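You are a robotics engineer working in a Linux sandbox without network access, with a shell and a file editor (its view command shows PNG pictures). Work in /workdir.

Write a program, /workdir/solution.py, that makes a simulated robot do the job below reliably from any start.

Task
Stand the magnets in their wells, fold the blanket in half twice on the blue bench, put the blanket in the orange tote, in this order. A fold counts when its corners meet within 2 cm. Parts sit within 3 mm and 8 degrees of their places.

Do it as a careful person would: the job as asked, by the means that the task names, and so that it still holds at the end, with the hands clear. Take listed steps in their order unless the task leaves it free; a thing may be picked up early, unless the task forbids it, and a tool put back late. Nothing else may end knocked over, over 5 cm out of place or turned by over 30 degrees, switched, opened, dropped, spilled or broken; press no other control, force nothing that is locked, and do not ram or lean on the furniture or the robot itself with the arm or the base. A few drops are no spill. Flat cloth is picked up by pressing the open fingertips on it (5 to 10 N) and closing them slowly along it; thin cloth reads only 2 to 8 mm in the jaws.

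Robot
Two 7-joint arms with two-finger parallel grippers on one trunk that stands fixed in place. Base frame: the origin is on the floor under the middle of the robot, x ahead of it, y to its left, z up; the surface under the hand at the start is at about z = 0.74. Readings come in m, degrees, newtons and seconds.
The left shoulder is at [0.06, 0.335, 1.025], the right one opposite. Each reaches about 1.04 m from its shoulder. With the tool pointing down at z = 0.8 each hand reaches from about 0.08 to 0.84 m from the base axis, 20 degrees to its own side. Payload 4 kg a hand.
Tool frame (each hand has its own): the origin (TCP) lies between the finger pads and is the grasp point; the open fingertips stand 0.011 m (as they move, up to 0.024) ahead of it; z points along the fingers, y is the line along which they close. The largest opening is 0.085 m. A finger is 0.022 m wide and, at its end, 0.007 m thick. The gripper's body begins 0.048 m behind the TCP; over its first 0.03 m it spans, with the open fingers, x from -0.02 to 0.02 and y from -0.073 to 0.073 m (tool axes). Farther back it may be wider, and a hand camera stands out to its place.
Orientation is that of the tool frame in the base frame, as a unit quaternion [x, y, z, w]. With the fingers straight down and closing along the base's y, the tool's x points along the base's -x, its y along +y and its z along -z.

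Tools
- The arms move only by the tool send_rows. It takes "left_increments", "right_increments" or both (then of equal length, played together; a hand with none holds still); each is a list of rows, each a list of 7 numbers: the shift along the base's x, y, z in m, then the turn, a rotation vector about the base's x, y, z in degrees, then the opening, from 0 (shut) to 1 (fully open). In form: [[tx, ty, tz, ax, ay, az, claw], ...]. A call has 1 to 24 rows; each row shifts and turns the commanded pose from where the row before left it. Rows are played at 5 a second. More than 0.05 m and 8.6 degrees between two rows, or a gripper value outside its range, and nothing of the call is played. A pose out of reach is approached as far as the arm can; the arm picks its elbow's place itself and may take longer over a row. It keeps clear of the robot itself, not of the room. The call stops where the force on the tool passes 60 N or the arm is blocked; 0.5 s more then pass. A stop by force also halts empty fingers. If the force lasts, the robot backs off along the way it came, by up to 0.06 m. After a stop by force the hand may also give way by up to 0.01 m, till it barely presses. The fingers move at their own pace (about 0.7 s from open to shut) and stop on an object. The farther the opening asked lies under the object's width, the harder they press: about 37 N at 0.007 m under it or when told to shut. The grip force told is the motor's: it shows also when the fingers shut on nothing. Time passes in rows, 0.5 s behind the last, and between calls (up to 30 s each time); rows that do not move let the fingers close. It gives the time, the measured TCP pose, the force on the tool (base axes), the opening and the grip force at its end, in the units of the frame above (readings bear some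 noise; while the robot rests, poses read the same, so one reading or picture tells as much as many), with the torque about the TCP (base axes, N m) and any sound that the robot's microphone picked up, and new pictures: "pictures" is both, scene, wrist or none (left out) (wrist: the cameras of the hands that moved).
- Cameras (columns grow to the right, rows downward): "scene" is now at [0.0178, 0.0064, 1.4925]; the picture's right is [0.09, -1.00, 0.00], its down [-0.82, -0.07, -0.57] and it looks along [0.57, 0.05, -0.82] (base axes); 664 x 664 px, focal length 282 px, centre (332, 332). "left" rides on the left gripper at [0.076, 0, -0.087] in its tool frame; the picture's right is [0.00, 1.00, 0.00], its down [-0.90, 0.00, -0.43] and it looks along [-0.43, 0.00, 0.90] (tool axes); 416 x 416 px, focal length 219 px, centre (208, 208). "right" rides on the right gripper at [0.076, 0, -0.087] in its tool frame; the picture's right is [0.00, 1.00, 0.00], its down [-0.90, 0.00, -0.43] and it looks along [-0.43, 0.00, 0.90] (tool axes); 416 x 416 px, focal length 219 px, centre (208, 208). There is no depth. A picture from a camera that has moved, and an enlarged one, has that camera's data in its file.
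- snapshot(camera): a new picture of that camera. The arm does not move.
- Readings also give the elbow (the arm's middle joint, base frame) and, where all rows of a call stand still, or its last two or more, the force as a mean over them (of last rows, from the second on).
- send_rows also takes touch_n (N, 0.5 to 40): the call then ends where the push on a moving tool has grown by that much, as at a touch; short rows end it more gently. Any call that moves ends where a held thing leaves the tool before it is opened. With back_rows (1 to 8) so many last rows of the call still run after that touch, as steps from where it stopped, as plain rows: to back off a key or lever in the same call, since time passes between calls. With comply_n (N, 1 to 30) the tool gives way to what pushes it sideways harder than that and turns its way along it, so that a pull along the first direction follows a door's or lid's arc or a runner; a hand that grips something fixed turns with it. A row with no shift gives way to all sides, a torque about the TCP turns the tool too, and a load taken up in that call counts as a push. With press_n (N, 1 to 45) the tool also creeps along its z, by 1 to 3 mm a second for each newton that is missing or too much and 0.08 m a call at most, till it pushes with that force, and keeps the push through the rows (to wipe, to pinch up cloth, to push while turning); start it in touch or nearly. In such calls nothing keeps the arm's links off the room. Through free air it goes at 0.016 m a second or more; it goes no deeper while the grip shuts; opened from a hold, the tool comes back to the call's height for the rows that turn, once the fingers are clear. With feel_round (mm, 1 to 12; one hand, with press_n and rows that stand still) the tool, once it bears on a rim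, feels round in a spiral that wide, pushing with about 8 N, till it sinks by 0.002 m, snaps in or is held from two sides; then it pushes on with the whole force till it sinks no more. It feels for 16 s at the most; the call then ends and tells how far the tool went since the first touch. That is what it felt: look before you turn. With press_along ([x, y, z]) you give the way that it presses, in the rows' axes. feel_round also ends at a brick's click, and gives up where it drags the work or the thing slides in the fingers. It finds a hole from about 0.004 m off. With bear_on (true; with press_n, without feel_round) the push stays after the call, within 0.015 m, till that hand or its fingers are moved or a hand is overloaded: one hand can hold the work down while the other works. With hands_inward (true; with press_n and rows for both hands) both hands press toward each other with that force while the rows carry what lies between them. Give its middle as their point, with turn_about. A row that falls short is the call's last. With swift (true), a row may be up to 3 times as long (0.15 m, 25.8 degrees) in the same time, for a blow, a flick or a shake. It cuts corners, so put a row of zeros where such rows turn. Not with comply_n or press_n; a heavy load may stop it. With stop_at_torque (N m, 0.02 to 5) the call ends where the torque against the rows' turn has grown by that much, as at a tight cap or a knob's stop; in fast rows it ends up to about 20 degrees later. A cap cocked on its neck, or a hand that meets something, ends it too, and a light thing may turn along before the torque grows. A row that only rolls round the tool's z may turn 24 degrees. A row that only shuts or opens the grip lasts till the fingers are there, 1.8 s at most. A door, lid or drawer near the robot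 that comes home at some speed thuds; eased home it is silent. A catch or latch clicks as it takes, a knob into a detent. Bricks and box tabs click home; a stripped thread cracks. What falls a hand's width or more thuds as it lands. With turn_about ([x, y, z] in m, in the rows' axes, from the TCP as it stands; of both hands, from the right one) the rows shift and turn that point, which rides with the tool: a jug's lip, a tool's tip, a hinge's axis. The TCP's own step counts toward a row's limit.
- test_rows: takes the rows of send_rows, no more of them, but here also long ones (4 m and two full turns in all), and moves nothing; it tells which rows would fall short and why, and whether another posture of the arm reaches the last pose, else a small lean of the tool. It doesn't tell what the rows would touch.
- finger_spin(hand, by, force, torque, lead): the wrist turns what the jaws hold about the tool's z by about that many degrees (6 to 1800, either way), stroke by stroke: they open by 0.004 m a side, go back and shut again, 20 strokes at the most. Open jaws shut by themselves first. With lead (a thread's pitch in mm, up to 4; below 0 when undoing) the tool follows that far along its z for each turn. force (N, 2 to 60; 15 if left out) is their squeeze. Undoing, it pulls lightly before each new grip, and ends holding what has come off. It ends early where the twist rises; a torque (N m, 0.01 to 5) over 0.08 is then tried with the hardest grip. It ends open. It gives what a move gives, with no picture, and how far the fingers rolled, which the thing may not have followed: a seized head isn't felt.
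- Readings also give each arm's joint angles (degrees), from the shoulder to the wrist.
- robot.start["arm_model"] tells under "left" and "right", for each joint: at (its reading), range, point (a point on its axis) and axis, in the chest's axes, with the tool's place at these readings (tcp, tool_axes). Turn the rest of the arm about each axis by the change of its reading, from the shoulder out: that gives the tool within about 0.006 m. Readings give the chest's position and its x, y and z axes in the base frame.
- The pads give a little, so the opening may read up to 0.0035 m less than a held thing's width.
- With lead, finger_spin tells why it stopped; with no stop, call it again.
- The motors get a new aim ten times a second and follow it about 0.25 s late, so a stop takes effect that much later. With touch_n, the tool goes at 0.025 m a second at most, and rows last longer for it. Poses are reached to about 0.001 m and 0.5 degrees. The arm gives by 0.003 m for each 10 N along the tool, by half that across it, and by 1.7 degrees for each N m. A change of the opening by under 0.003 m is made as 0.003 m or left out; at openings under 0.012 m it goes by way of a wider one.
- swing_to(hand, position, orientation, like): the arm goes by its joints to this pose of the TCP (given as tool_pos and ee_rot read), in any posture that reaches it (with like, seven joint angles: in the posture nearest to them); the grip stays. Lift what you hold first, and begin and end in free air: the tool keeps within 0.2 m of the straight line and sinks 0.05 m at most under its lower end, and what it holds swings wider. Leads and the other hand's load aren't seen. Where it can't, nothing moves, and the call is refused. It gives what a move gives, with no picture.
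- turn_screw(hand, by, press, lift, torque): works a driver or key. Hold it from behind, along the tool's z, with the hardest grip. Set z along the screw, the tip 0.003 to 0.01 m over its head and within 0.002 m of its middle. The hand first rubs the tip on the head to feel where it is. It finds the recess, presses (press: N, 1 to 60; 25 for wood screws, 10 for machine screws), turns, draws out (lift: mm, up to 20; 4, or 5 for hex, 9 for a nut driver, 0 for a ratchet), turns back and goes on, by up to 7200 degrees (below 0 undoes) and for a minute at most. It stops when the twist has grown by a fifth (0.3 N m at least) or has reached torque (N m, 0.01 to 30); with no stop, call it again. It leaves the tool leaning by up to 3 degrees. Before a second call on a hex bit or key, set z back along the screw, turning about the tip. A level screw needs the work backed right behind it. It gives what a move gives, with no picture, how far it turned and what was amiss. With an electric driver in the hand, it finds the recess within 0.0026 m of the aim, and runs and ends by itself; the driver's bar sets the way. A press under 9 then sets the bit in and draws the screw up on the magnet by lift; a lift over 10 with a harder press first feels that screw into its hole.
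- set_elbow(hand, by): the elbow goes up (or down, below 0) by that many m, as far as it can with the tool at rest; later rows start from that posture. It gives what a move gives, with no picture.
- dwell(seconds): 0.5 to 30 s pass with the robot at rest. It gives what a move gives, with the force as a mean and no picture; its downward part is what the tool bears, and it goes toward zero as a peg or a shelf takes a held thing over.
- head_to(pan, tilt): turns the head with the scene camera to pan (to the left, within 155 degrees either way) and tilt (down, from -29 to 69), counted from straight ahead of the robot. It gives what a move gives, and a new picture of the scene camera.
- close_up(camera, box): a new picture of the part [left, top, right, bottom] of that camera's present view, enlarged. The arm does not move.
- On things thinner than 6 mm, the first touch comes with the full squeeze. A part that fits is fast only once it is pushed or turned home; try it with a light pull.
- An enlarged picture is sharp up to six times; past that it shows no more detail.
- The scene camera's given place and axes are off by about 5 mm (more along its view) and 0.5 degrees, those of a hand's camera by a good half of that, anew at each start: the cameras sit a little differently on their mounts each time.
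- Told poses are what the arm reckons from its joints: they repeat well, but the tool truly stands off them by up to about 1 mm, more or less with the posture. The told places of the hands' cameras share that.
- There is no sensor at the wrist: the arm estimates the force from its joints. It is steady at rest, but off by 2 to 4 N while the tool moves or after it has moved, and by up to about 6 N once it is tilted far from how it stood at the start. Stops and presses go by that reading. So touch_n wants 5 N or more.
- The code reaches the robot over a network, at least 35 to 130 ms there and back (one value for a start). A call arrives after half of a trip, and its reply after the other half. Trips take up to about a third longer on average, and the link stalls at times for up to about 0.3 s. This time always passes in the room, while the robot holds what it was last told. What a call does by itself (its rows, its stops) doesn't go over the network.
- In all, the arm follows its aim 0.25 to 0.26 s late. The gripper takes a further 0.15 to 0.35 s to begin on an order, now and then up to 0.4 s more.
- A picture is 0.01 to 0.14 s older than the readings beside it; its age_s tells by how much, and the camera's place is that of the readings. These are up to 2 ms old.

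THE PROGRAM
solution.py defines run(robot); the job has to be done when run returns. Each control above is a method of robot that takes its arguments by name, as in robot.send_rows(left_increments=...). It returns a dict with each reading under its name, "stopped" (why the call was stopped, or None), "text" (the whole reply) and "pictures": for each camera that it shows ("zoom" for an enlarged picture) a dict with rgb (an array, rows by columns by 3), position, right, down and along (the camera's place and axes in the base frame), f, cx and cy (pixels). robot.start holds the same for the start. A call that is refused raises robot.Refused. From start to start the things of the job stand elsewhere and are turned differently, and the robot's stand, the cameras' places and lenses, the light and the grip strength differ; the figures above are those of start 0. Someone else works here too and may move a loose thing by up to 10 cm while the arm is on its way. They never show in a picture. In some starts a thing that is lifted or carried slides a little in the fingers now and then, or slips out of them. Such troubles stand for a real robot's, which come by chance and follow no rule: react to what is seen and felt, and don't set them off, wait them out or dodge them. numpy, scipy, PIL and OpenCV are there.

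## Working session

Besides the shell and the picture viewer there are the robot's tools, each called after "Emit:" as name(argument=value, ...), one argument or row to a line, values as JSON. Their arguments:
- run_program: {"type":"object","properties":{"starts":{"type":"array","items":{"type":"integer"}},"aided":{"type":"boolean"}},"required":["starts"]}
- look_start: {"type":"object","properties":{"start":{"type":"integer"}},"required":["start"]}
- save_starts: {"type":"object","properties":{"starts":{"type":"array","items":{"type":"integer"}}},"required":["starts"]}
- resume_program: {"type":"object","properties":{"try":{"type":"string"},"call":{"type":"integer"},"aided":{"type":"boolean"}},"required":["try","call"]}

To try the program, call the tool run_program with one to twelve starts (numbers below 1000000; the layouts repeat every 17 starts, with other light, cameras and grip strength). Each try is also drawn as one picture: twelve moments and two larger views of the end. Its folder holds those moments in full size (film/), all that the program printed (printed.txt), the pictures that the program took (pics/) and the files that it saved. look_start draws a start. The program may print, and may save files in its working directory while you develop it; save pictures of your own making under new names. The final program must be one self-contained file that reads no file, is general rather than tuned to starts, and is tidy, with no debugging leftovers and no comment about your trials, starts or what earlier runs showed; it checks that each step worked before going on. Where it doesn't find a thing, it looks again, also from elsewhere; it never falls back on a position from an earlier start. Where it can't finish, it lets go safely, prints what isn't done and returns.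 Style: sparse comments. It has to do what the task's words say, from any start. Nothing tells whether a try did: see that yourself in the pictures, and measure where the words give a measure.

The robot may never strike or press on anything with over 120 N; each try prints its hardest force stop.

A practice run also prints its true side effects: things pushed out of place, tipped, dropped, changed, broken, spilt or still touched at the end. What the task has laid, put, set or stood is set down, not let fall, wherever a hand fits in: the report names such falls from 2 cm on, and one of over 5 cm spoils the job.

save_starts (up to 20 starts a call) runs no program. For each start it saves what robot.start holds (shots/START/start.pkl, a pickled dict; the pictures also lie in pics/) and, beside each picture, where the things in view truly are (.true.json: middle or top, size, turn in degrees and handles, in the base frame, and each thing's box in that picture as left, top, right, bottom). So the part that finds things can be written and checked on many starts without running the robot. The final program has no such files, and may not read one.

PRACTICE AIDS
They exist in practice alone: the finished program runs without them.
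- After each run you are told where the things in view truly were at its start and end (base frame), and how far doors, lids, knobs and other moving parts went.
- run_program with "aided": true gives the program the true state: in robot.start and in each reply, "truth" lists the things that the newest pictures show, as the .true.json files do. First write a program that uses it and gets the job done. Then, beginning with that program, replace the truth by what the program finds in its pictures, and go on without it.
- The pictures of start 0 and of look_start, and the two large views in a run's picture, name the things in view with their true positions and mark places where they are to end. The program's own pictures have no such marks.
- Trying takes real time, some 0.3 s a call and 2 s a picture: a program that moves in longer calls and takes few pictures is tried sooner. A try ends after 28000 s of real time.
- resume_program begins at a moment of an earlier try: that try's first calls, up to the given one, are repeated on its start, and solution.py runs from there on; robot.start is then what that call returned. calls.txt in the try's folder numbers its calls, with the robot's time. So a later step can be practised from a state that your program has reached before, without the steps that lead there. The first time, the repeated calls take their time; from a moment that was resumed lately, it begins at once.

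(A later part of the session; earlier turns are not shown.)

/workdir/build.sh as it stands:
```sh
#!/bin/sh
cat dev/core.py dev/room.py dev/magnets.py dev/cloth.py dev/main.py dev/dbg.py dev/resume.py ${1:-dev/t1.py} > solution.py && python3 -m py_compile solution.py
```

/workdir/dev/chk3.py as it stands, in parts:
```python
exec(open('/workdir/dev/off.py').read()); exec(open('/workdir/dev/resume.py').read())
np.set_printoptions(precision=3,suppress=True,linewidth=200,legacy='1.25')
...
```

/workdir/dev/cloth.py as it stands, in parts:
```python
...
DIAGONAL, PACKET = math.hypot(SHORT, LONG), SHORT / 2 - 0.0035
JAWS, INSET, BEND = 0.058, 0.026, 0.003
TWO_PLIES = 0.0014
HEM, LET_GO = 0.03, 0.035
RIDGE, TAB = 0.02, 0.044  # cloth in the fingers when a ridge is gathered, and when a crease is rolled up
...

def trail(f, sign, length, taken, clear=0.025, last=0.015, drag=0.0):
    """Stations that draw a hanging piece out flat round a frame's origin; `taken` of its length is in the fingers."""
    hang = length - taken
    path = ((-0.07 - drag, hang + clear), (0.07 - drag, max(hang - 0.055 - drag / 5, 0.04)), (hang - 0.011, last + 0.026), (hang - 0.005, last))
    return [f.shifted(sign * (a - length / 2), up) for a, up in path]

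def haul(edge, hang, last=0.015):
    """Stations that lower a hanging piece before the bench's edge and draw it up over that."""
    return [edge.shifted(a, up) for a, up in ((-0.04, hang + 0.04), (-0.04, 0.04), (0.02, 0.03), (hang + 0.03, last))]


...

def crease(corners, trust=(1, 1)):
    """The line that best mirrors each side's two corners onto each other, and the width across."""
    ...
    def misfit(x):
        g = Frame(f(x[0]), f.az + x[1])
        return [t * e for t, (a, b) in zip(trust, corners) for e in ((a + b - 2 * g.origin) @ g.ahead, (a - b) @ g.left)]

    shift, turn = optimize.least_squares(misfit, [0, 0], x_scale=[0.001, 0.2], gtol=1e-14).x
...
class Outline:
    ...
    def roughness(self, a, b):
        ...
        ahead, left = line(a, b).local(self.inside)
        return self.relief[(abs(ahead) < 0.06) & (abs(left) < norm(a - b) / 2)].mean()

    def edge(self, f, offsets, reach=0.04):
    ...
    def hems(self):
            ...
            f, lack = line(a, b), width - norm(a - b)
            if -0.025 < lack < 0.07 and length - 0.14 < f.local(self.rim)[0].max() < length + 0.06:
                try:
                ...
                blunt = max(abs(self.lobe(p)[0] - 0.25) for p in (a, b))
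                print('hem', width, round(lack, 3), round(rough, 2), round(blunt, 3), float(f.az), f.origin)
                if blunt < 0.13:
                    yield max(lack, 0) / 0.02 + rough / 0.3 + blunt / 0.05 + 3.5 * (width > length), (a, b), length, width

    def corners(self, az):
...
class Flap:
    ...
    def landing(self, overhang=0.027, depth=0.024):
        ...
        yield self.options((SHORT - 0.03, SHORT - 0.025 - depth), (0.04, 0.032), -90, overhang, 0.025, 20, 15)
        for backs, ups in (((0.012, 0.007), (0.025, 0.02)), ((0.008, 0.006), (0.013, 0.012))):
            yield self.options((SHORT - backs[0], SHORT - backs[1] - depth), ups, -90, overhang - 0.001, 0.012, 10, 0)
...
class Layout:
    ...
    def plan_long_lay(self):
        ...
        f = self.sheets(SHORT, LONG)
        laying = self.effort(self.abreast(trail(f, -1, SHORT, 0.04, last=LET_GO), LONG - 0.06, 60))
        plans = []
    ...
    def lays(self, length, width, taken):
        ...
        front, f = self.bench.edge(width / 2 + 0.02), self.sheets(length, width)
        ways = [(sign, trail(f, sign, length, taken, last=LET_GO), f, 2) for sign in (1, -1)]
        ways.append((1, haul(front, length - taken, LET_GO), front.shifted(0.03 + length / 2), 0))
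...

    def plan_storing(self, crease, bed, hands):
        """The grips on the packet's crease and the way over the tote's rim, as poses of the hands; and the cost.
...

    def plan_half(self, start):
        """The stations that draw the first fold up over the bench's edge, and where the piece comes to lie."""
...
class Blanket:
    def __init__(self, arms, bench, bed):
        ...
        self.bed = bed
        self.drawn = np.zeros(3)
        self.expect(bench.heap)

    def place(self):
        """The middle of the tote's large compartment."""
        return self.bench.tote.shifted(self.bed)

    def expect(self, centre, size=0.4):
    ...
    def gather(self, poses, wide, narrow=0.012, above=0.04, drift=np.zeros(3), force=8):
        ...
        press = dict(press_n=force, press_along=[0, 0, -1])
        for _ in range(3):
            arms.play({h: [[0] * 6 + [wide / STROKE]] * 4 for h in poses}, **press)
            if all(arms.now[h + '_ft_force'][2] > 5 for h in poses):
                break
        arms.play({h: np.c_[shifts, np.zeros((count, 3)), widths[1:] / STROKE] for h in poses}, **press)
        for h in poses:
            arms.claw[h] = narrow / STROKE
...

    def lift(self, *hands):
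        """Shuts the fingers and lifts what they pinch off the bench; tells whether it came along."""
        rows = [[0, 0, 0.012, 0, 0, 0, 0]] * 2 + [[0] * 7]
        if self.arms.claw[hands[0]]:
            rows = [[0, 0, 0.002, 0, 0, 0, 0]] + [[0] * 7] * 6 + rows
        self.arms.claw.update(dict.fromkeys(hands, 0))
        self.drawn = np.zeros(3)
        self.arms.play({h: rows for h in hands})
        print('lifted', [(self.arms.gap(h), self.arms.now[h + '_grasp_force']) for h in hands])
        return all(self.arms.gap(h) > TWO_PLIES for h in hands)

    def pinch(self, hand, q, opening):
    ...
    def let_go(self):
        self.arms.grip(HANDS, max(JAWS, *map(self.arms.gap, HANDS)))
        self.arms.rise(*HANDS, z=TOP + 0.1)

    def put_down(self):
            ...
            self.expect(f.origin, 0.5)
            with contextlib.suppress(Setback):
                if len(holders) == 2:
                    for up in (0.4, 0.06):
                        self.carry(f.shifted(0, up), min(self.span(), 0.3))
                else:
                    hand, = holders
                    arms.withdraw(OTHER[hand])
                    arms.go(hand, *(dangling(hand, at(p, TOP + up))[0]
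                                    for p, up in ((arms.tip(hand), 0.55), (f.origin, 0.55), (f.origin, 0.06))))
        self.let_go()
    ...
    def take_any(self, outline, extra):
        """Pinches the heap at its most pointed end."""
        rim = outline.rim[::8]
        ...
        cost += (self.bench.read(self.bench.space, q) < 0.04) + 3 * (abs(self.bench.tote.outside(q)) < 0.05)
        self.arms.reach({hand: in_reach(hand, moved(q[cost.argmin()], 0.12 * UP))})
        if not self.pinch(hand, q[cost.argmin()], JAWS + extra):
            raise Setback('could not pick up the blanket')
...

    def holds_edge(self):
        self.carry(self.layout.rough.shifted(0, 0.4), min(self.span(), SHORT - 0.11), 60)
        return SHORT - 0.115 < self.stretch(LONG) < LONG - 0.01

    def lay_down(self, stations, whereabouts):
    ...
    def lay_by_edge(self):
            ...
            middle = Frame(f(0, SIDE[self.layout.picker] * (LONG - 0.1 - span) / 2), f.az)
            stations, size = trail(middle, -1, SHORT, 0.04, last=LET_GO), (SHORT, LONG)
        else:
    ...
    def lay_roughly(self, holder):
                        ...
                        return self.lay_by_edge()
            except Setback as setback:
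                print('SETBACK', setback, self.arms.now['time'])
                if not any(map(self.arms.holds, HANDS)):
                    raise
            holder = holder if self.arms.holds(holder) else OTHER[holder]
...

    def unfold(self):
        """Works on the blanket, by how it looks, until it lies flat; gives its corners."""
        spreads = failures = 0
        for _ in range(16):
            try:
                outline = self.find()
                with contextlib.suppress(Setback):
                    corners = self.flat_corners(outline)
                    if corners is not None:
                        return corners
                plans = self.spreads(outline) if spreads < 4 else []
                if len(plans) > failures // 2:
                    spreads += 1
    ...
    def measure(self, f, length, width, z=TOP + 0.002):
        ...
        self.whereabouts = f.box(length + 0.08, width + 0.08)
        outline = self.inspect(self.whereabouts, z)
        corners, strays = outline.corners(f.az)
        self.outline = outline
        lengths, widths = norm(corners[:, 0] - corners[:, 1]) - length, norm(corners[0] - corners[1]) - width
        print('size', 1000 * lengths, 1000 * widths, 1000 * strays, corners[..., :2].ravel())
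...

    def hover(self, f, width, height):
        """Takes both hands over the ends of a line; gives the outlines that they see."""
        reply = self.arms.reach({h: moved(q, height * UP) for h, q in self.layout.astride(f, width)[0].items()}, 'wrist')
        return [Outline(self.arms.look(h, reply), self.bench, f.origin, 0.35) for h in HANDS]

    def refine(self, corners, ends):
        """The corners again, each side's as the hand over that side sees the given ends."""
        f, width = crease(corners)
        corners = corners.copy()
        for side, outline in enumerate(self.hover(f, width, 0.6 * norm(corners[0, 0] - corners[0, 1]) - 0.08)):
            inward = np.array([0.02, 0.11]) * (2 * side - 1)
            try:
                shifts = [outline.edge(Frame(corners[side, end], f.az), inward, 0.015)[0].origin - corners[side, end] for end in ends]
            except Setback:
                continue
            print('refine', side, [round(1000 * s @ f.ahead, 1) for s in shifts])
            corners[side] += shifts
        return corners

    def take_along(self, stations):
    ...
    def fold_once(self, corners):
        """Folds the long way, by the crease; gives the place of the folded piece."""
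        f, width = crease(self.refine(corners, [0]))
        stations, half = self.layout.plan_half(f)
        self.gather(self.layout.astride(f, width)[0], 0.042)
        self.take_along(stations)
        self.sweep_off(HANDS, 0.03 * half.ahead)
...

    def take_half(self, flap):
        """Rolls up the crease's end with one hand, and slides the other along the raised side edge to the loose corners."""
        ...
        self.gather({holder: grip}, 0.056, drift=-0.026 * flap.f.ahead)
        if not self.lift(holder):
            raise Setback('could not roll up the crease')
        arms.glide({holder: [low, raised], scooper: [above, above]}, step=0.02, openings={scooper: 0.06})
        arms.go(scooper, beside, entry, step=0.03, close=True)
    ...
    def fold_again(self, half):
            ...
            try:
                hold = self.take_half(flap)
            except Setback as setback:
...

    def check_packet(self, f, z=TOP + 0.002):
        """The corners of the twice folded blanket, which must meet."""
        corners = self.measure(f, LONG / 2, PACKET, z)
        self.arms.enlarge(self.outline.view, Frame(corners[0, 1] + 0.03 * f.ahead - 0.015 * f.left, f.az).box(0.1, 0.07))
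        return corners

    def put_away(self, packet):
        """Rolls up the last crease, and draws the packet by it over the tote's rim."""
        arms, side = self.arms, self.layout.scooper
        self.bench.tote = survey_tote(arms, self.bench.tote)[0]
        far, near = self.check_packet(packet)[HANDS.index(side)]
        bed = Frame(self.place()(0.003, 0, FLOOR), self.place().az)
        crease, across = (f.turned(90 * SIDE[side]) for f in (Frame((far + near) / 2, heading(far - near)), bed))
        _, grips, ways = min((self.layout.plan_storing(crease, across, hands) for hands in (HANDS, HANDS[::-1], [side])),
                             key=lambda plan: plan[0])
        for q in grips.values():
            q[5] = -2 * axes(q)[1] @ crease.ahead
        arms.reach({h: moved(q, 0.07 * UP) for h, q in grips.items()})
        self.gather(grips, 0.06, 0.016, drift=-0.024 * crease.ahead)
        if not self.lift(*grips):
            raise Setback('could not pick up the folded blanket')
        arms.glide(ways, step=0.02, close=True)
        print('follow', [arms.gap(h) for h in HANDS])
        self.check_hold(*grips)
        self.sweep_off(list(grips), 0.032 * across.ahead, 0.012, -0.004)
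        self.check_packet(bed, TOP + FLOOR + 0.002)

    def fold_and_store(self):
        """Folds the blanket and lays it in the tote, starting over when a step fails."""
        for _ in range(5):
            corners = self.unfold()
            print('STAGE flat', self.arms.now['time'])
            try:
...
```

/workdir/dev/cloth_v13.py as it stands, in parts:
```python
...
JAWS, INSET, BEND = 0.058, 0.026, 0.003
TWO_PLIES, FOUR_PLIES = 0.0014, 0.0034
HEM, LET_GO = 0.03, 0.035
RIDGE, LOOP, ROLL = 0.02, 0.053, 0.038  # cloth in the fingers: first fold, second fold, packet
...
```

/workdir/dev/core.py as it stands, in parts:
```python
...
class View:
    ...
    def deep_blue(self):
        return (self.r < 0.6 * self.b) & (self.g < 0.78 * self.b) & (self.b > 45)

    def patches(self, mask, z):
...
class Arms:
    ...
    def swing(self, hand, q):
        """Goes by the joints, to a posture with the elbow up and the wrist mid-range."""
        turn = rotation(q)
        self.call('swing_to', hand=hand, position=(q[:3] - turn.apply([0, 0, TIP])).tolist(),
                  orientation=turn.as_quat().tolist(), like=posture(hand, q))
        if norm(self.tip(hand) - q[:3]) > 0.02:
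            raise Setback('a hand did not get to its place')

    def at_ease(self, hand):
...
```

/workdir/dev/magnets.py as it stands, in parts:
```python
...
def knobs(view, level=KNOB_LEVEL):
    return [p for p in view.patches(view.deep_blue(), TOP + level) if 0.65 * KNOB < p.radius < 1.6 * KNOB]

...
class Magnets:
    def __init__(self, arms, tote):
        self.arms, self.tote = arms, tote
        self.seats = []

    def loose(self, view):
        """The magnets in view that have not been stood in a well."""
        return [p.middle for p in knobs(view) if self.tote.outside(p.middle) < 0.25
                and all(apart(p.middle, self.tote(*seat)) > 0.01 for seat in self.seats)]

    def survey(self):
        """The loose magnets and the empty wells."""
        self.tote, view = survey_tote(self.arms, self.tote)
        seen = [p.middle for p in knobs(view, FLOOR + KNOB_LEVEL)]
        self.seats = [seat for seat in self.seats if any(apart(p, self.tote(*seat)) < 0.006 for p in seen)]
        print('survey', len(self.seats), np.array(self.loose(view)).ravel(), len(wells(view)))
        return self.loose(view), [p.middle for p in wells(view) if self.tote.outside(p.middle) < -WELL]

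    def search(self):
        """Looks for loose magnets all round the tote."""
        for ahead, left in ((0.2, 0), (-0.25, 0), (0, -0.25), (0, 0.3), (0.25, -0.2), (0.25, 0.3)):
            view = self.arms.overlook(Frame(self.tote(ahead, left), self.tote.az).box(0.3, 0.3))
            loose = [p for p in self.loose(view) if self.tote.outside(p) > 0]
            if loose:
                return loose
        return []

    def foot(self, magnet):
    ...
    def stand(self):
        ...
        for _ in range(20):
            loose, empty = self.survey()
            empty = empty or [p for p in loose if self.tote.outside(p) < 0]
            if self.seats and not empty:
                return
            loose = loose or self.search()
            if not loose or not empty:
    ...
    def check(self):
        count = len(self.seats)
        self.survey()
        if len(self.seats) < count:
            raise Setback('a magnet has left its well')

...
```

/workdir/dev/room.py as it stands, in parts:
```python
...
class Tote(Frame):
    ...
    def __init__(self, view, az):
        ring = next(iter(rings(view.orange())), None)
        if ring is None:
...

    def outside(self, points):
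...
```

```bash
cd /workdir && cat > dev/chk7.py <<'EOF'
exec(open('/workdir/dev/off.py').read())
sys.path.insert(0,'dev'); from pics import pics
import re
for d in sorted(glob.glob('runs/06[78]_start*')):
    fs=[f for f in pics(d,'overlook<survey_tote') if 'scene' not in f]
    if not fs: continue
    log=open(d+'/log.txt').read()
    for f in fs[:1]:
        cam=f.split('_')[-1][:-4]
        g=np.array(re.search(r'## shift %s .*\[([^\]]*)\]\n'%cam,log)[1].split(),float)
        v=View(load(f),g)
        try: t=Tote(v,0)
        except Setback as e: print(f,e); continue
        ps=[p for p in v.patches(v.deep_blue(),TOP+KNOB_LEVEL) if t.outside(p.middle)<0.25]
        print(f[5:],g,t.whole,[round(p.radius/KNOB,2) for p in ps],len(wells(v)),round(v.place[2]-TOP,2))
EOF
python3 dev/chk7.py
```

```text
067_start34/pics/008_right.png [0.9688 1.     1.0163] True [1.2, 1.03, 0.98, 0.88, 0.68] 5 0.49
067_start36/pics/008_right.png [1.0375 1.     0.9433] False [1.19, 1.13, 0.97, 0.88, 0.7] 0 0.52
067_start37/pics/008_right.png [0.9627 1.     1.0432] True [1.12, 1.03, 0.97, 0.79, 0.77] 0 0.51
067_start38/pics/008_right.png [1.0843 1.     0.9676] True [1.07, 0.85, 0.43, 0.12, 0.34, 0.5, 0.78] 0 0.51
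067_start39/pics/008_right.png [0.9742 1.     1.0449] True [1.29, 1.13, 1.01, 0.98, 1.13] 6 0.51
067_start40/pics/008_right.png [0.9767 1.     0.9617] True [1.18, 1.05, 0.98, 0.87, 0.75] 0 0.52
067_start41/pics/008_right.png [0.993  1.     0.9675] True [1.09, 0.98, 0.71, 0.37, 0.13] 5 0.52
067_start43/pics/008_right.png [0.9835 1.     0.9791] True [0.71, 1.16, 1.06, 1.02, 0.84] 4 0.51
067_start45/pics/008_right.png [0.9633 1.     0.998 ] True [1.14, 1.07, 0.97, 0.87, 0.73] 0 0.55
067_start46/pics/008_right.png [1.0061 1.     0.9809] True [1.17, 1.13, 1.11, 1.01, 0.82] 4 0.52
067_start48/pics/008_right.png [0.9649 1.     1.0662] True [1.16, 1.08, 1.03, 1.0, 1.05] 3 0.51
067_start49/pics/008_right.png [1.0081 1.     0.9605] True [0.69, 1.19, 1.07, 0.98, 0.81] 3 0.55
068_start51/pics/008_right.png [0.9438 1.     1.0835] True [1.2, 1.05, 1.01, 0.93, 0.95] 5 0.48
068_start52/pics/008_right.png [0.9937 1.     0.9962] True [1.22, 1.2, 1.12, 1.02, 0.93] 3 0.48
068_start53/pics/008_right.png [0.9725 1.     0.9835] True [1.21, 1.15, 1.01, 0.98, 0.79] 5 0.52
068_start54/pics/008_right.png [0.9971 1.     1.0355] True [1.19, 1.12, 1.06, 0.96, 0.93] 1 0.52
068_start55/pics/008_right.png [1.0981 1.     0.9472] True [1.08, 0.9, 0.53, 0.16, 0.23, 0.51, 0.12, 1.01] 1 0.51
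068_start56/pics/008_right.png [1.0376 1.     0.9856] True [1.27, 1.1, 0.94, 0.91, 1.02] 0 0.55
068_start58/pics/008_right.png [0.9801 1.     1.0036] True [1.1, 1.01, 0.8, 0.36] 2 0.51
068_start60/pics/008_right.png [0.9655 1.     1.0199] True [1.26, 1.18, 1.05, 0.99, 0.83] 1 0.51
068_start63/pics/008_right.png [1.0054 1.     1.0114] True [1.2, 1.15, 1.09, 1.04, 0.69] 6 0.48
068_start65/pics/008_right.png [0.9761 1.     1.026 ] True [1.1, 0.99, 0.9, 0.65, 0.13] 0 0.51
068_start66/pics/008_right.png [0.9531 1.     1.0512] True [0.46, 1.18, 1.07, 0.98, 0.89] 2 0.55
```

```bash
cd /workdir && cat > dev/chk7.py <<'EOF'
exec(open('/workdir/dev/off.py').read())
sys.path.insert(0,'dev'); from pics import pics
import re
out=[]
for d in sorted(glob.glob('runs/06[78]_start*')):
    fs=[f for f in pics(d,'overlook<survey_tote') if 'scene' not in f]
    if not fs: continue
    log=open(d+'/log.txt').read()
    for f in fs[:1]:
        cam=f.split('_')[-1][:-4]
        g=np.array(re.search(r'## shift %s .*\[([^\]]*)\]\n'%cam,log)[1].split(),float)
        v=View(load(f),g)
        t=Tote(v,0)
        res=[]
        for a,b in ((0.72,0.8),(0.75,0.83)):
            m=(v.r<a*v.b)&(v.g<b*v.b)&(v.b>45)
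            ps=[p for p in v.patches(m,TOP+KNOB_LEVEL) if t.outside(p.middle)<0.25]
            res.append([round(p.radius/KNOB,2) for p in ps])
        print(f[5:16],*res)
        if f[14:16] in ('38','41','55','58','65','66'):
            c=v.pixel(t(-0.1,-0.16)).astype(int)
            out.append(cv2.resize(v.rgb[c[1]-40:c[1]+40,c[0]-40:c[0]+40],(320,320),interpolation=cv2.INTER_NEAREST))
Image.fromarray(np.hstack(out)).save('v/a.png')
EOF
python3 dev/chk7.py
```

```text
067_start34 [1.24, 1.08, 1.03, 0.98, 0.98] [1.28, 1.15, 1.07, 1.06, 1.03]
067_start36 [1.29, 1.2, 1.05, 1.03, 0.92] [1.34, 1.27, 1.12, 1.1, 1.02]
067_start37 [1.2, 1.1, 1.04, 0.94, 0.94] [1.26, 1.18, 1.12, 1.03, 1.05]
067_start38 [1.12, 0.96, 0.68, 0.33, 0.53, 0.47, 1.2] [1.19, 1.05, 1.02, 1.04, 1.29]
067_start39 [1.32, 1.17, 1.1, 1.09, 1.21] [1.4, 1.22, 1.19, 1.17, 1.28]
067_start40 [1.25, 1.11, 1.07, 1.01, 0.95] [1.3, 1.17, 1.12, 1.07, 1.05]
067_start41 [1.14, 1.04, 0.83, 0.44, 0.13] [1.19, 1.09, 0.91, 0.53, 0.13, 0.13, 0.13, 0.13]
067_start43 [0.75, 1.21, 1.11, 1.07, 1.03] [0.75, 1.26, 1.16, 1.11, 1.09]
067_start45 [1.22, 1.15, 1.06, 1.03, 0.94] [1.3, 1.24, 1.16, 1.1, 1.02]
067_start46 [1.24, 1.18, 1.16, 1.07, 0.99] [1.29, 1.25, 1.2, 1.15, 1.08]
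067_start48 [1.21, 1.11, 1.09, 1.06, 1.12] [1.27, 1.17, 1.16, 1.13, 1.17]
067_start49 [0.72, 1.24, 1.13, 1.05, 0.92] [0.78, 1.3, 1.18, 1.11, 1.01]
068_start51 [1.28, 1.11, 1.06, 1.02, 1.03] [1.34, 1.16, 1.13, 1.07, 1.1]
068_start52 [1.29, 1.24, 1.17, 1.09, 1.04] [1.34, 1.32, 1.23, 1.17, 1.12]
068_start53 [1.27, 1.21, 1.08, 1.06, 0.99] [1.33, 1.29, 1.14, 1.14, 1.02]
068_start54 [1.27, 1.17, 1.14, 1.06, 1.0] [1.34, 1.23, 1.19, 1.12, 1.1]
068_start55 [1.11, 0.99, 0.98, 0.96, 1.17] [1.15, 1.06, 1.11, 1.06, 1.22]
068_start56 [1.34, 1.16, 1.05, 1.06, 1.14] [1.39, 1.23, 1.13, 1.12, 1.2]
068_start58 [1.15, 1.06, 0.92, 0.47] [1.2, 1.12, 1.04, 0.76, 0.23]
068_start60 [1.31, 1.25, 1.1, 1.07, 0.99] [1.38, 1.31, 1.17, 1.11, 1.06]
068_start63 [1.24, 1.18, 1.16, 1.08, 1.03] [1.29, 1.25, 1.22, 1.14, 1.09]
068_start65 [1.17, 1.07, 1.02, 0.93, 0.86] [1.26, 1.13, 1.09, 1.01, 1.02]
068_start66 [0.51, 1.26, 1.16, 1.07, 1.01] [0.56, 1.3, 1.21, 1.11, 1.09]
```

View /workdir/v/a.png

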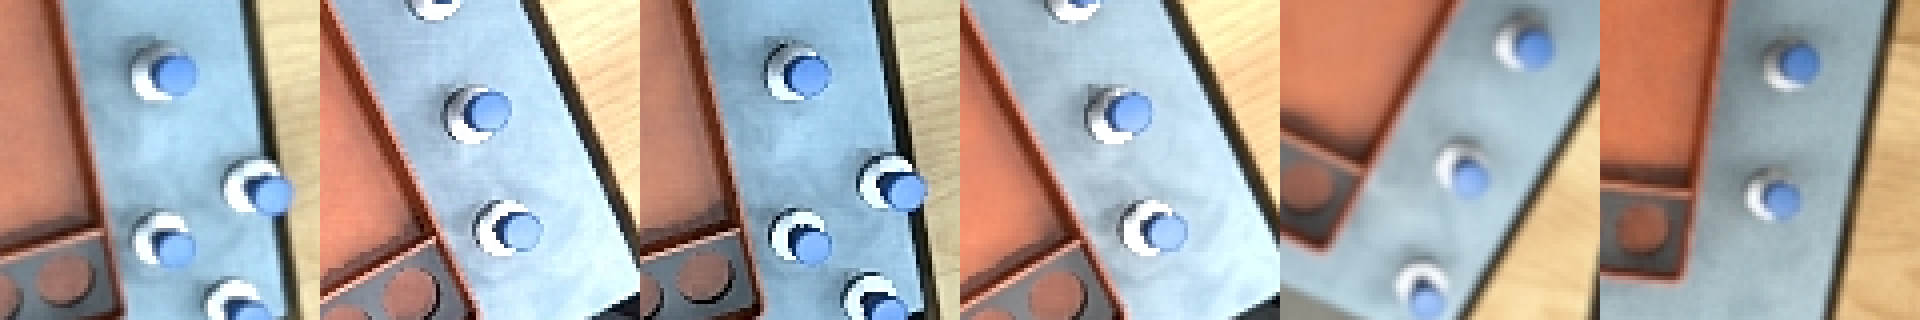

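```bash
cd /workdir && cp dev/cloth.py dev/cloth_v14.py && cp dev/magnets.py dev/magnets_v1.py && cat dev/sub.py && python3 - <<'EOF'
exec(open('dev/sub.py').read())
sub('dev/core.py', [
("""        return (self.r < 0.6 * self.b) & (self.g < 0.78 * self.b) & (self.b > 45)
""", """        glare = np.clip((self.b - 170) / 60, 0, 1)
        return (self.r < (0.6 + 0.2 * glare) * self.b) & (self.g < (0.78 + 0.07 * glare) * self.b) & (self.b > 45)
"""),
('''        """Goes by the joints, to a posture with the elbow up and the wrist mid-range."""
        turn = rotation(q)
        self.call('swing_to', hand=hand, position=(q[:3] - turn.apply([0, 0, TIP])).tolist(),
                  orientation=turn.as_quat().tolist(), like=posture(hand, q))
        if norm(self.tip(hand) - q[:3]) > 0.02:
            raise Setback('a hand did not get to its place')
''', '''        """Goes by the joints, to a posture with the elbow up and the wrist mid-range; partly by rows if there is no such way."""
        turn = rotation(q)
        for _ in range(3):
            with contextlib.suppress(Setback):
                self.call('swing_to', hand=hand, position=(q[:3] - turn.apply([0, 0, TIP])).tolist(),
                          orientation=turn.as_quat().tolist(), like=posture(hand, q))
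                break
            track = self.route({hand: [q]})[hand]
            self.go(hand, track[len(track) // 2])
        if norm(self.tip(hand) - q[:3]) > 0.02:
            self.go(hand, q)
'''),
])
sub('dev/room.py', [
("""        ring = next(iter(rings(view.orange())), None)
        if ring is None:
            raise Setback('the tote is not in view')
""", """        orange = view.orange()
        ring = next(iter(rings(ndimage.binary_dilation(orange, iterations=3))), None)
        if ring is None:
            raise Setback('the tote is not in view')
        ring = cv2.convexHull(np.concatenate(rings(orange & filled(ring, orange))))[:, 0]
"""),
("""        hull = cv2.contourArea(cv2.convexHull(rim[:, :2].astype(np.float32)))
        self.whole = view.shows(rim, 3).all() and ring[:, 1].max() < 0.81 * len(view.rgb) and hull > 0.94 * self.width * self.length
""", """        fullness = cv2.contourArea(rim[:, :2].astype(np.float32)) / (self.width * self.length)
        self.whole = view.shows(rim, 3).all() and ring[:, 1].max() < 0.81 * len(view.rgb) and fullness > 0.93
"""),
("""    def divider(self, wells):
""", """    def row(self, end):
        \"\"\"Points on the strip across one end of the tote.\"\"\"
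        return self.shifted(end * (self.length / 2 - 0.03), RIM / 2).box(0.05, self.width)

    def divider(self, wells):
"""),
])
sub('dev/magnets.py', [
("if 0.65 * KNOB < p.radius < 1.6 * KNOB]", "if 0.55 * KNOB < p.radius < 1.7 * KNOB]"),
("""        self.seats = []

""", """        self.seats, self.count = [], 1

"""),
("and all(apart(p.middle, self.tote(*seat)) > 0.01 for seat in self.seats)]", "and all(apart(p.middle, self.tote(*seat)) > 0.02 for seat in self.seats)]"),
('''    def survey(self):
        """The loose magnets and the empty wells."""
        self.tote, view = survey_tote(self.arms, self.tote)
        seen = [p.middle for p in knobs(view, FLOOR + KNOB_LEVEL)]
        self.seats = [seat for seat in self.seats if any(apart(p, self.tote(*seat)) < 0.006 for p in seen)]
        print('survey', len(self.seats), np.array(self.loose(view)).ravel(), len(wells(view)))
        return self.loose(view), [p.middle for p in wells(view) if self.tote.outside(p.middle) < -WELL]
''', '''    def survey(self):
        """The loose magnets and the empty wells; the row of wells gets a second look if it is not all accounted for."""
        arms = self.arms
        self.tote, view = survey_tote(arms, self.tote)
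        row = min(map(self.tote.row, (-1, 1)), key=lambda points: view.sample(view.orange(), points).mean())
        close = arms.enlarge(view, row)
        for last in (False, True):
            seen = [p.middle for p in knobs(close, FLOOR + KNOB_LEVEL)]
            seats = [seat for seat in self.seats if any(apart(p, self.tote(*seat)) < 0.015 for p in seen)]
            empty = [p.middle for p in wells(close) if self.tote.outside(p.middle) < -WELL]
            print('survey', len(seats), len(empty), len(self.loose(view)), [round(1000 * min(apart(p, self.tote(*seat)) for p in seen + [UP])) for seat in self.seats])
            if last or len(seats) == len(self.seats) and len(seats + empty) >= max(self.count, len(seats + self.loose(view))):
                break
            close = arms.overlook(row)
        self.seats, self.count = seats, max(self.count, len(seats + empty))
        return self.loose(view), empty
'''),
("""            empty = empty or [p for p in loose if self.tote.outside(p) < 0]
            if self.seats and not empty:
                return
""", """            empty = empty or [p for p in loose if self.tote.outside(p) < 0]
            if len(self.seats) >= self.count and not empty:
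                return
"""),
("""        count = len(self.seats)
        self.survey()
        if len(self.seats) < count:
""", """        self.survey()
        if len(self.seats) < self.count:
"""),
])
sub('dev/cloth.py', [
("JAWS, INSET, BEND = 0.058, 0.026, 0.003", "JAWS, INSET = 0.058, 0.026"),
("TWO_PLIES = 0.0014\nHEM, LET_GO = 0.03, 0.035", "TWO_PLIES, FOUR_PLIES = 0.0014, 0.003\nHEM, LET_GO = 0.03, 0.047"),
("def trail(f, sign, length, taken, clear=0.025, last=0.015, drag=0.0):", "def trail(f, sign, length, taken):"),
("""    path = ((-0.07 - drag, hang + clear), (0.07 - drag, max(hang - 0.055 - drag / 5, 0.04)), (hang - 0.011, last + 0.026), (hang - 0.005, last))
""", """    path = ((-0.07, hang + 0.025), (0.07, hang - 0.055), (hang - 0.011, LET_GO + 0.02), (hang - 0.007, LET_GO))
"""),
("""    return [edge.shifted(a, up) for a, up in ((-0.04, hang + 0.04), (-0.04, 0.04), (0.02, 0.03), (hang + 0.03, last))]
""", """    low = max(last, 0.03)
    return [edge.shifted(a, up) for a, up in ((-0.04, hang + 0.04), (-0.04, low + 0.01), (0.02, low), (hang + 0.03, last))]
"""),
("def crease(corners, trust=(1, 1)):", "def midline(corners):"),
("""        return [t * e for t, (a, b) in zip(trust, corners) for e in ((a + b - 2 * g.origin) @ g.ahead, (a - b) @ g.left)]
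""", """        return [e for a, b in corners for e in ((a + b - 2 * g.origin) @ g.ahead, (a - b) @ g.left)]
"""),
("""        return self.relief[(abs(ahead) < 0.06) & (abs(left) < norm(a - b) / 2)].mean()
""", """        near = (abs(ahead) < 0.06) & (abs(left) < norm(a - b) / 2)
        return self.relief[near].mean() if near.any() else 4.0
"""),
("if -0.025 < lack < 0.07 and length", "if -0.025 < lack < 0.11 and length"),
("""                print('hem', width, round(lack, 3), round(rough, 2), round(blunt, 3), float(f.az), f.origin)
                if blunt < 0.13:
                    yield max(lack, 0) / 0.02 + rough / 0.3 + blunt / 0.05 + 3.5 * (width > length), (a, b), length, width
""", """                f, half = line(a, b), norm(a - b) / 2
                ahead, left = f.local(self.inside)
                inner = left[abs(ahead - HEM - 0.022) < 0.004]
                side_tuck = lack > 0.02 and np.ptp(left[ahead > length / 2]) < width - 0.02
                print('hem', width, round(lack, 3), round(rough, 2), round(blunt, 3), side_tuck, float(f.az), f.origin)
                if blunt < 0.2 and len(inner) and np.ptp(inner) > 0.2:
                    yield (max(lack, 0) / 0.02 + rough / 0.3 + blunt / 0.05 + 3.5 * (width > length) + 4 * side_tuck,
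                           (f(0, min(half, inner.max() + 0.01)), f(0, max(-half, inner.min() - 0.01))), length, width)
"""),
("trail(f, -1, SHORT, 0.04, last=LET_GO), LONG - 0.06, 60))", "trail(f, -1, SHORT, 0.04), LONG - 0.06, 60))"),
("trail(f, sign, length, taken, last=LET_GO), f, 2)", "trail(f, sign, length, taken), f, 2)"),
("trail(middle, -1, SHORT, 0.04, last=LET_GO)", "trail(middle, -1, SHORT, 0.04)"),
("((0.012, 0.007), (0.025, 0.02)), ((0.008, 0.006), (0.013, 0.012))", "((0.009, 0.002), (0.025, 0.02)), ((0.005, 0.001), (0.013, 0.012))"),
('''        self.drawn = np.zeros(3)
        self.expect(bench.heap)
''', '''        self.drawn, self.free_corner = np.zeros(3), None
        self.expect(bench.heap)
'''),
('''    def lift(self, *hands):
        """Shuts the fingers and lifts what they pinch off the bench; tells whether it came along."""
        rows = [[0, 0, 0.012, 0, 0, 0, 0]] * 2 + [[0] * 7]
        if self.arms.claw[hands[0]]:
            rows = [[0, 0, 0.002, 0, 0, 0, 0]] + [[0] * 7] * 6 + rows
        self.arms.claw.update(dict.fromkeys(hands, 0))
        self.drawn = np.zeros(3)
        self.arms.play({h: rows for h in hands})
        print('lifted', [(self.arms.gap(h), self.arms.now[h + '_grasp_force']) for h in hands])
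        return all(self.arms.gap(h) > TWO_PLIES for h in hands)
''', '''    def lift(self, *hands, least=TWO_PLIES):
        """Shuts the fingers and, if they pinch enough, lifts that off the bench; tells whether it came along."""
        self.arms.claw.update(dict.fromkeys(hands, 0))
        self.drawn = np.zeros(3)
        for rows, gap in (([[0, 0, 0.002, 0, 0, 0, 0]] + [[0] * 7] * 4, least), ([[0, 0, 0.012, 0, 0, 0, 0]] * 2, TWO_PLIES)):
            self.arms.play({h: rows for h in hands})
            print('lifted', [(self.arms.gap(h), self.arms.now[h + '_grasp_force']) for h in hands])
            if min(map(self.arms.gap, hands)) < gap:
                return False
        return True
'''),
("""        self.arms.grip(HANDS, max(JAWS, *map(self.arms.gap, HANDS)))
        self.arms.rise(*HANDS, z=TOP + 0.1)
""", """        self.arms.grip(HANDS, 0.078)
        self.arms.rise(*HANDS, z=TOP + 0.1)
"""),
('''        """Pinches the heap at its most pointed end."""''', '''        """Pinches the heap at its most pointed end, or a folded piece at its free corners."""'''),
("""        self.arms.reach({hand: in_reach(hand, moved(q[cost.argmin()], 0.12 * UP))})
""", """        if self.free_corner is not None:
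            cost += 10 * apart(rim, self.free_corner)
            self.free_corner = None
        self.arms.reach({hand: in_reach(hand, moved(q[cost.argmin()], 0.12 * UP))})
"""),
("""    def holds_edge(self):
        self.carry(self.layout.rough.shifted(0, 0.4), min(self.span(), SHORT - 0.11), 60)
        return SHORT - 0.115 < self.stretch(LONG) < LONG - 0.01
""", '''    def shed_flap(self):
        """Lifts the new corner steeply over the old one, so that the other flap slides off the edge between them."""
        high = self.layout.picker
        low = OTHER[high]
        foot, length = self.arms.tip(low), self.span() + 0.02
        out = unit(at(self.arms.tip(high) - foot, 0))
        goals, cost = self.layout.pair({low: choices(low, foot, heading(out), 35, (0, 50), 90),
                                        high: choices(high, foot + length * (0.35 * out + 0.94 * UP), None, 40, (0, 70), 45)})
        print('shed', cost, goals)
        with contextlib.suppress(Setback):
            self.arms.glide({low: [self.arms.pose(low), goals[low]], high: [moved(self.arms.pose(high), 0.06 * UP), goals[high]]}, rest=2)
        print('follow', [self.arms.gap(h) for h in HANDS])

    def holds_edge(self):
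        self.shed_flap()
        self.carry(self.layout.rough.shifted(0, 0.4), min(self.span(), SHORT - 0.11), 60)
        return SHORT - 0.115 < self.stretch(LONG - 0.025) < LONG - 0.032
'''),
('''    def unfold(self):
        """Works on the blanket, by how it looks, until it lies flat; gives its corners."""
        spreads = failures = 0
        for _ in range(16):
            try:
                outline = self.find()
                with contextlib.suppress(Setback):
                    corners = self.flat_corners(outline)
                    if corners is not None:
                        return corners
                plans = self.spreads(outline) if spreads < 4 else []
''', '''    def unfold(self, afresh):
        """Works on the blanket, by how it looks, until it lies flat; gives its corners."""
        spreads = failures = 0
        for round_ in range(20):
            try:
                outline = self.find()
                with contextlib.suppress(Setback):
                    corners = self.flat_corners(outline)
                    if corners is not None and round_ >= afresh:
                        return corners
                plans = self.spreads(outline) if spreads < 5 else []
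'''),
("""        outline = self.inspect(self.whereabouts, z)
        corners, strays = outline.corners(f.az)
        self.outline = outline
""", """        self.free_corner = f(-length / 2, -SIDE[self.layout.scooper] * width / 2)
        corners, strays = self.inspect(self.whereabouts, z).corners(f.az)
"""),
('''    def hover(self, f, width, height):
        """Takes both hands over the ends of a line; gives the outlines that they see."""
        reply = self.arms.reach({h: moved(q, height * UP) for h, q in self.layout.astride(f, width)[0].items()}, 'wrist')
        return [Outline(self.arms.look(h, reply), self.bench, f.origin, 0.35) for h in HANDS]

    def refine(self, corners, ends):
        """The corners again, each side's as the hand over that side sees the given ends."""
        f, width = crease(corners)
        corners = corners.copy()
        for side, outline in enumerate(self.hover(f, width, 0.6 * norm(corners[0, 0] - corners[0, 1]) - 0.08)):
            inward = np.array([0.02, 0.11]) * (2 * side - 1)
            try:
                shifts = [outline.edge(Frame(corners[side, end], f.az), inward, 0.015)[0].origin - corners[side, end] for end in ends]
            except Setback:
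                continue
            print('refine', side, [round(1000 * s @ f.ahead, 1) for s in shifts])
            corners[side] += shifts
        return corners
''', '''    def refine(self, corners):
        """Corrects each side's corners by how the hand over that side sees the surer end."""
        f, width = midline(corners)
        options = {h: choices(h, q[:3] + 0.2 * UP, q[3], q[4], (-20, 40)) for h, q in self.layout.astride(f, width)[0].items()}
        reply = self.arms.reach(self.layout.pair(options)[0], 'wrist')
        for h, side in zip(HANDS, corners):
            with contextlib.suppress(Setback):
                outline = Outline(self.arms.look(h, reply), self.bench, f.origin, 0.35)
                shift = outline.edge(Frame(side[0], f.az), -SIDE[h] * np.array([0.02, 0.11]), 0.015)[0].origin - side[0]
                print('refine', h, round(1000 * shift @ f.ahead, 1))
                side += shift
'''),
("""        f, width = crease(self.refine(corners, [0]))
        stations, half = self.layout.plan_half(f)
        self.gather(self.layout.astride(f, width)[0], 0.042)
""", """        with contextlib.suppress(Setback):
            self.refine(corners)
        f, width = midline(corners)
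        grips = self.layout.astride(f, width)[0]
        stations, half = self.layout.plan_half(f)
        if max(apart(self.arms.tip(h), grips[h][:3]) for h in HANDS) > 0.05:
            self.arms.reach({h: moved(q, 0.07 * UP) for h, q in grips.items()})
        self.gather(grips, 0.042)
"""),
("def take_half(self, flap):", "def take_half(self, flap, least):"),
("""        if not self.lift(holder):
            raise Setback('could not roll up the crease')
""", """        if not self.lift(holder, least=least):
            raise Setback('could not roll up the crease')
"""),
("""        for _ in range(3):
            corners = self.measure(half, LONG / 2, SHORT)
            for p in corners[:, 1]:
                self.arms.enlarge(self.outline.view, Frame(p + 0.04 * half.ahead, half.az).box(0.1, 0.05))
            far, near = corners[HANDS.index(self.layout.scooper)]
""", """        for least in (FOUR_PLIES, TWO_PLIES, TWO_PLIES):
            far, near = self.measure(half, LONG / 2, SHORT)[HANDS.index(self.layout.scooper)]
"""),
("hold = self.take_half(flap)", "hold = self.take_half(flap, least)"),
("""            except Setback as setback:
                print('SETBACK', setback, self.arms.now['time'])
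                self.drop_half(flap)
""", """            except Setback as setback:
                print('SETBACK', setback, self.arms.now['time'])
                self.drop_half(flap)
"""),
("""        for _ in range(5):
            corners = self.unfold()
""", """        for attempt in range(5):
            corners = self.unfold(attempt > 0)
"""),
])
s=open('dev/cloth.py').read()
a=s.index('    def plan_storing('); b=s.index('    def plan_half(')
s=s[:a]+'''    def plan_storing(self, hand, crease, bed):
        """A cost, the grip on the packet's crease, and the way over the tote's rim; both frames face the way that it is drawn."""
        def best(poses, costs):
            poses = poses.reshape(-1, 6)
            costs = costs.ravel() + self.hazard({hand: poses, OTHER[hand]: resting(OTHER[hand], self.bench.middle)})
            return poses[costs.argmin()], costs.min()

        plans = []
        for turn in (90, -90):
            grip, cost = best(*choices(hand, crease(-0.016), crease.az + turn, 0, (-20, 35)))
            track = [best(*choices(hand, f(ahead, 0, up), f.az + turn, grip[4], (-20, 40), roll=30)) for f, ahead, up in (
                (crease, -0.044, 0.04), (crease, -0.035, 0.085), (bed, -0.14, 0.085), (bed, -0.05, 0.085),
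                (bed, 0.035, 0.07), (bed, 0.054, 0.035), (bed, 0.057, 0.015))]
            grip[5] = -2 * axes(grip)[1] @ crease.ahead
            plans.append((cost + sum(c for _, c in track) / 2, hand, grip, [q for q, _ in track]))
        print('storing', hand, [(plan[0], plan[2][3:]) for plan in plans])
        return min(plans, key=lambda plan: plan[0])

'''+s[b:]
a=s.index('    def check_packet('); b=s.index('    def fold_and_store(')
s=s[:a]+'''    def check_packet(self, f, z=TOP + 0.002):
        """The corners of the twice folded blanket, which must meet."""
        corners = self.measure(f, LONG / 2, PACKET, z)
        return corners

    def take_packet(self, packet):
        """Rolls up the middle of the last crease; gives the hand, its way into the tote, and the way that the packet is drawn."""
        arms, side = self.arms, self.layout.scooper
        for least in (FOUR_PLIES, FOUR_PLIES, TWO_PLIES):
            far, near = self.check_packet(packet)[HANDS.index(side)]
            crease, bed = (f.turned(90 * SIDE[side]) for f in (Frame((far + near) / 2, heading(far - near)), self.place()))
            _, hand, grip, track = min((self.layout.plan_storing(h, crease, bed) for h in HANDS), key=lambda plan: plan[0])
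            arms.reach({hand: moved(grip, 0.07 * UP)})
            self.gather({hand: grip}, 0.06, 0.016, drift=-0.024 * crease.ahead)
            if self.lift(hand, least=least):
                return hand, track, bed.ahead
            self.sweep_off([hand], 0.04 * crease.ahead, 0.03)
        raise Setback('could not pick up the folded blanket')

    def put_away(self, packet):
        """Draws the packet by its crease over the tote's rim."""
        self.bench.tote = survey_tote(self.arms, self.bench.tote)[0]
        hand, track, ahead = self.take_packet(packet)
        self.whereabouts = Frame((packet.origin + self.bench.tote.origin) / 2, packet.az).box(0.4, 0.55)
        self.arms.go(hand, *track, step=0.02)
        print('follow', [self.arms.gap(h) for h in HANDS])
        self.check_hold(hand)
        self.sweep_off([hand], 0.024 * ahead, 0.03)
        self.check_packet(self.place(), TOP + FLOOR + 0.002)

'''+s[b:]
s=s.replace("        return self.bench.tote.shifted(self.bed)\n","        return self.bench.tote.shifted(self.bed + 0.003, FLOOR)\n")
open('dev/cloth.py','w').write(s)
EOF
grep -n 'crease(\|last=\|BEND' dev/cloth.py
```

```text
def sub(path, pairs):
    s=open(path).read()
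    for a,b in pairs:
        assert s.count(a)==1,(path,a,s.count(a))
        s=s.replace(a,b)
    open(path,'w').write(s)
26:def haul(edge, hang, last=0.015):
355:            grip, cost = best(*choices(hand, crease(-0.016), crease.az + turn, 0, (-20, 35)))
```

```bash
cd /workdir && python3 - <<'EOF'
exec(open('dev/sub.py').read())
sub('dev/cloth.py', [("self.bench.tote.shifted(self.bed + 0.003, FLOOR)","self.bench.tote.shifted(self.bed, FLOOR)")])
sub('dev/magnets.py', [
("        self.seats, self.count = [], 1\n","        self.seats, self.count, self.end = [], 1, 0\n"),
("""        row = min(map(self.tote.row, (-1, 1)), key=lambda points: view.sample(view.orange(), points).mean())
""","""        self.end = self.end or min((-1, 1), key=lambda end: view.sample(view.r, self.tote.row(end)).mean())
        row = self.tote.row(self.end)
"""),
])
EOF
cat dev/chk3.py | head -30; cat dev/chk6.py
```

```text
exec(open('/workdir/dev/off.py').read()); exec(open('/workdir/dev/resume.py').read())
np.set_printoptions(precision=3,suppress=True,linewidth=200,legacy='1.25')
class R: start={}
def setup(s):
    T={t['name']:t for t in truth(s%17)}['tote']
    arms,bench=resumed(R,T['centre'][:2],wrap(T['yaw']+90.0)); return arms,bench
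if __name__=='__main__':
  for f,s in (('062_start0/pics/084_left',0),('062_start0/pics/101_left',0),('062_start15/pics/064_left',15),('060_start15/pics/084_left',15),('060_start2/pics/077_left',2)):
    arms,bench=setup(s); b=Blanket(arms,bench,0.0275); print('==',f)
    o=Outline(balanced(load('runs/'+f+'.png')),bench,bench.tote(0,0.4))
    print('hidden',(~o.view.unscreened(o.rim)).mean())
    try: print(b.flat_corners(o))
    except Setback as e: print(e)
    for bl,*hem in o.hems():
        t=time.time(); p=b.layout.plan_spread(*hem); print('  blemish',bl,'cost',p[0],'%.1fs'%(time.time()-t), bench.tote.local(p[3].mean(0)))
  for s in (2,3,4,15,1,7,9):
    arms,bench=setup(s); tote=bench.tote
    for name,pts in (('tote',tote.shifted(0,RIM).box(0.42,0.3)),('heap',Frame(tote(0.03,0.42),tote.az).box(0.4,0.4)),('rough',Frame(tote(0,0.4),tote.az).box(SHORT+.06,LONG+.06)),('sheet',Frame(tote(0.06,0.33),tote.az).box(LONG+.06,SHORT+.06)),('half',Frame(tote(-0.06,0.33),tote.az).box(LONG/2+.08,SHORT+.08)),('packet',Frame(tote(-0.06,0.27),tote.az).box(LONG/2+.08,SHORT/2+.08))):
        t=time.time(); o={h:sightings(h,pts) for h in HANDS}; h=min(o,key=lambda h:o[h][1].min()); q=o[h][0][o[h][1].argmin()]
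        x,y,z=axes(q); rays=pts-(q[:3]+0.076*x-0.111*z); d=rays@(0.9*z-0.43*x); a,b_=screened(rays@y/d,rays@(-0.9*x-0.43*z)/d)
        print(s,name,h,'cost %.1f'%o[h][1].min(),'up %.2f'%(q[2]-TOP),'back %.2f'%apart(q[:3],pts.mean(0)),'turn %d tilt %d'%(wrap(q[3]-outward(h,pts.mean(0))),q[4]),'strain %.1f'%strain(h,q),'out %.2f shade %.2f/%d'%(a.max(),b_.max(),(b_>0).sum()),'%.2fs'%(time.time()-t))
exec(open('/workdir/dev/chk3.py').read().split("if __name__")[0])
for s,u,v in ((2,-.06,.19),(3,-.06,.28),(14,-.06,.31),(15,-.06,.38),(5,-.03,.39),(1,0,.37),(7,-.03,.44),(9,.03,.45)):
    arms,bench=setup(s); b=Blanket(arms,bench,0.0275); L=b.layout; tote=bench.tote
    print(s)
    for hands in (HANDS,HANDS[::-1],['right']): L.plan_storing(Frame(tote(u,v),tote.az-90),Frame(tote(0.03,0,FLOOR),tote.az-90),hands)
```

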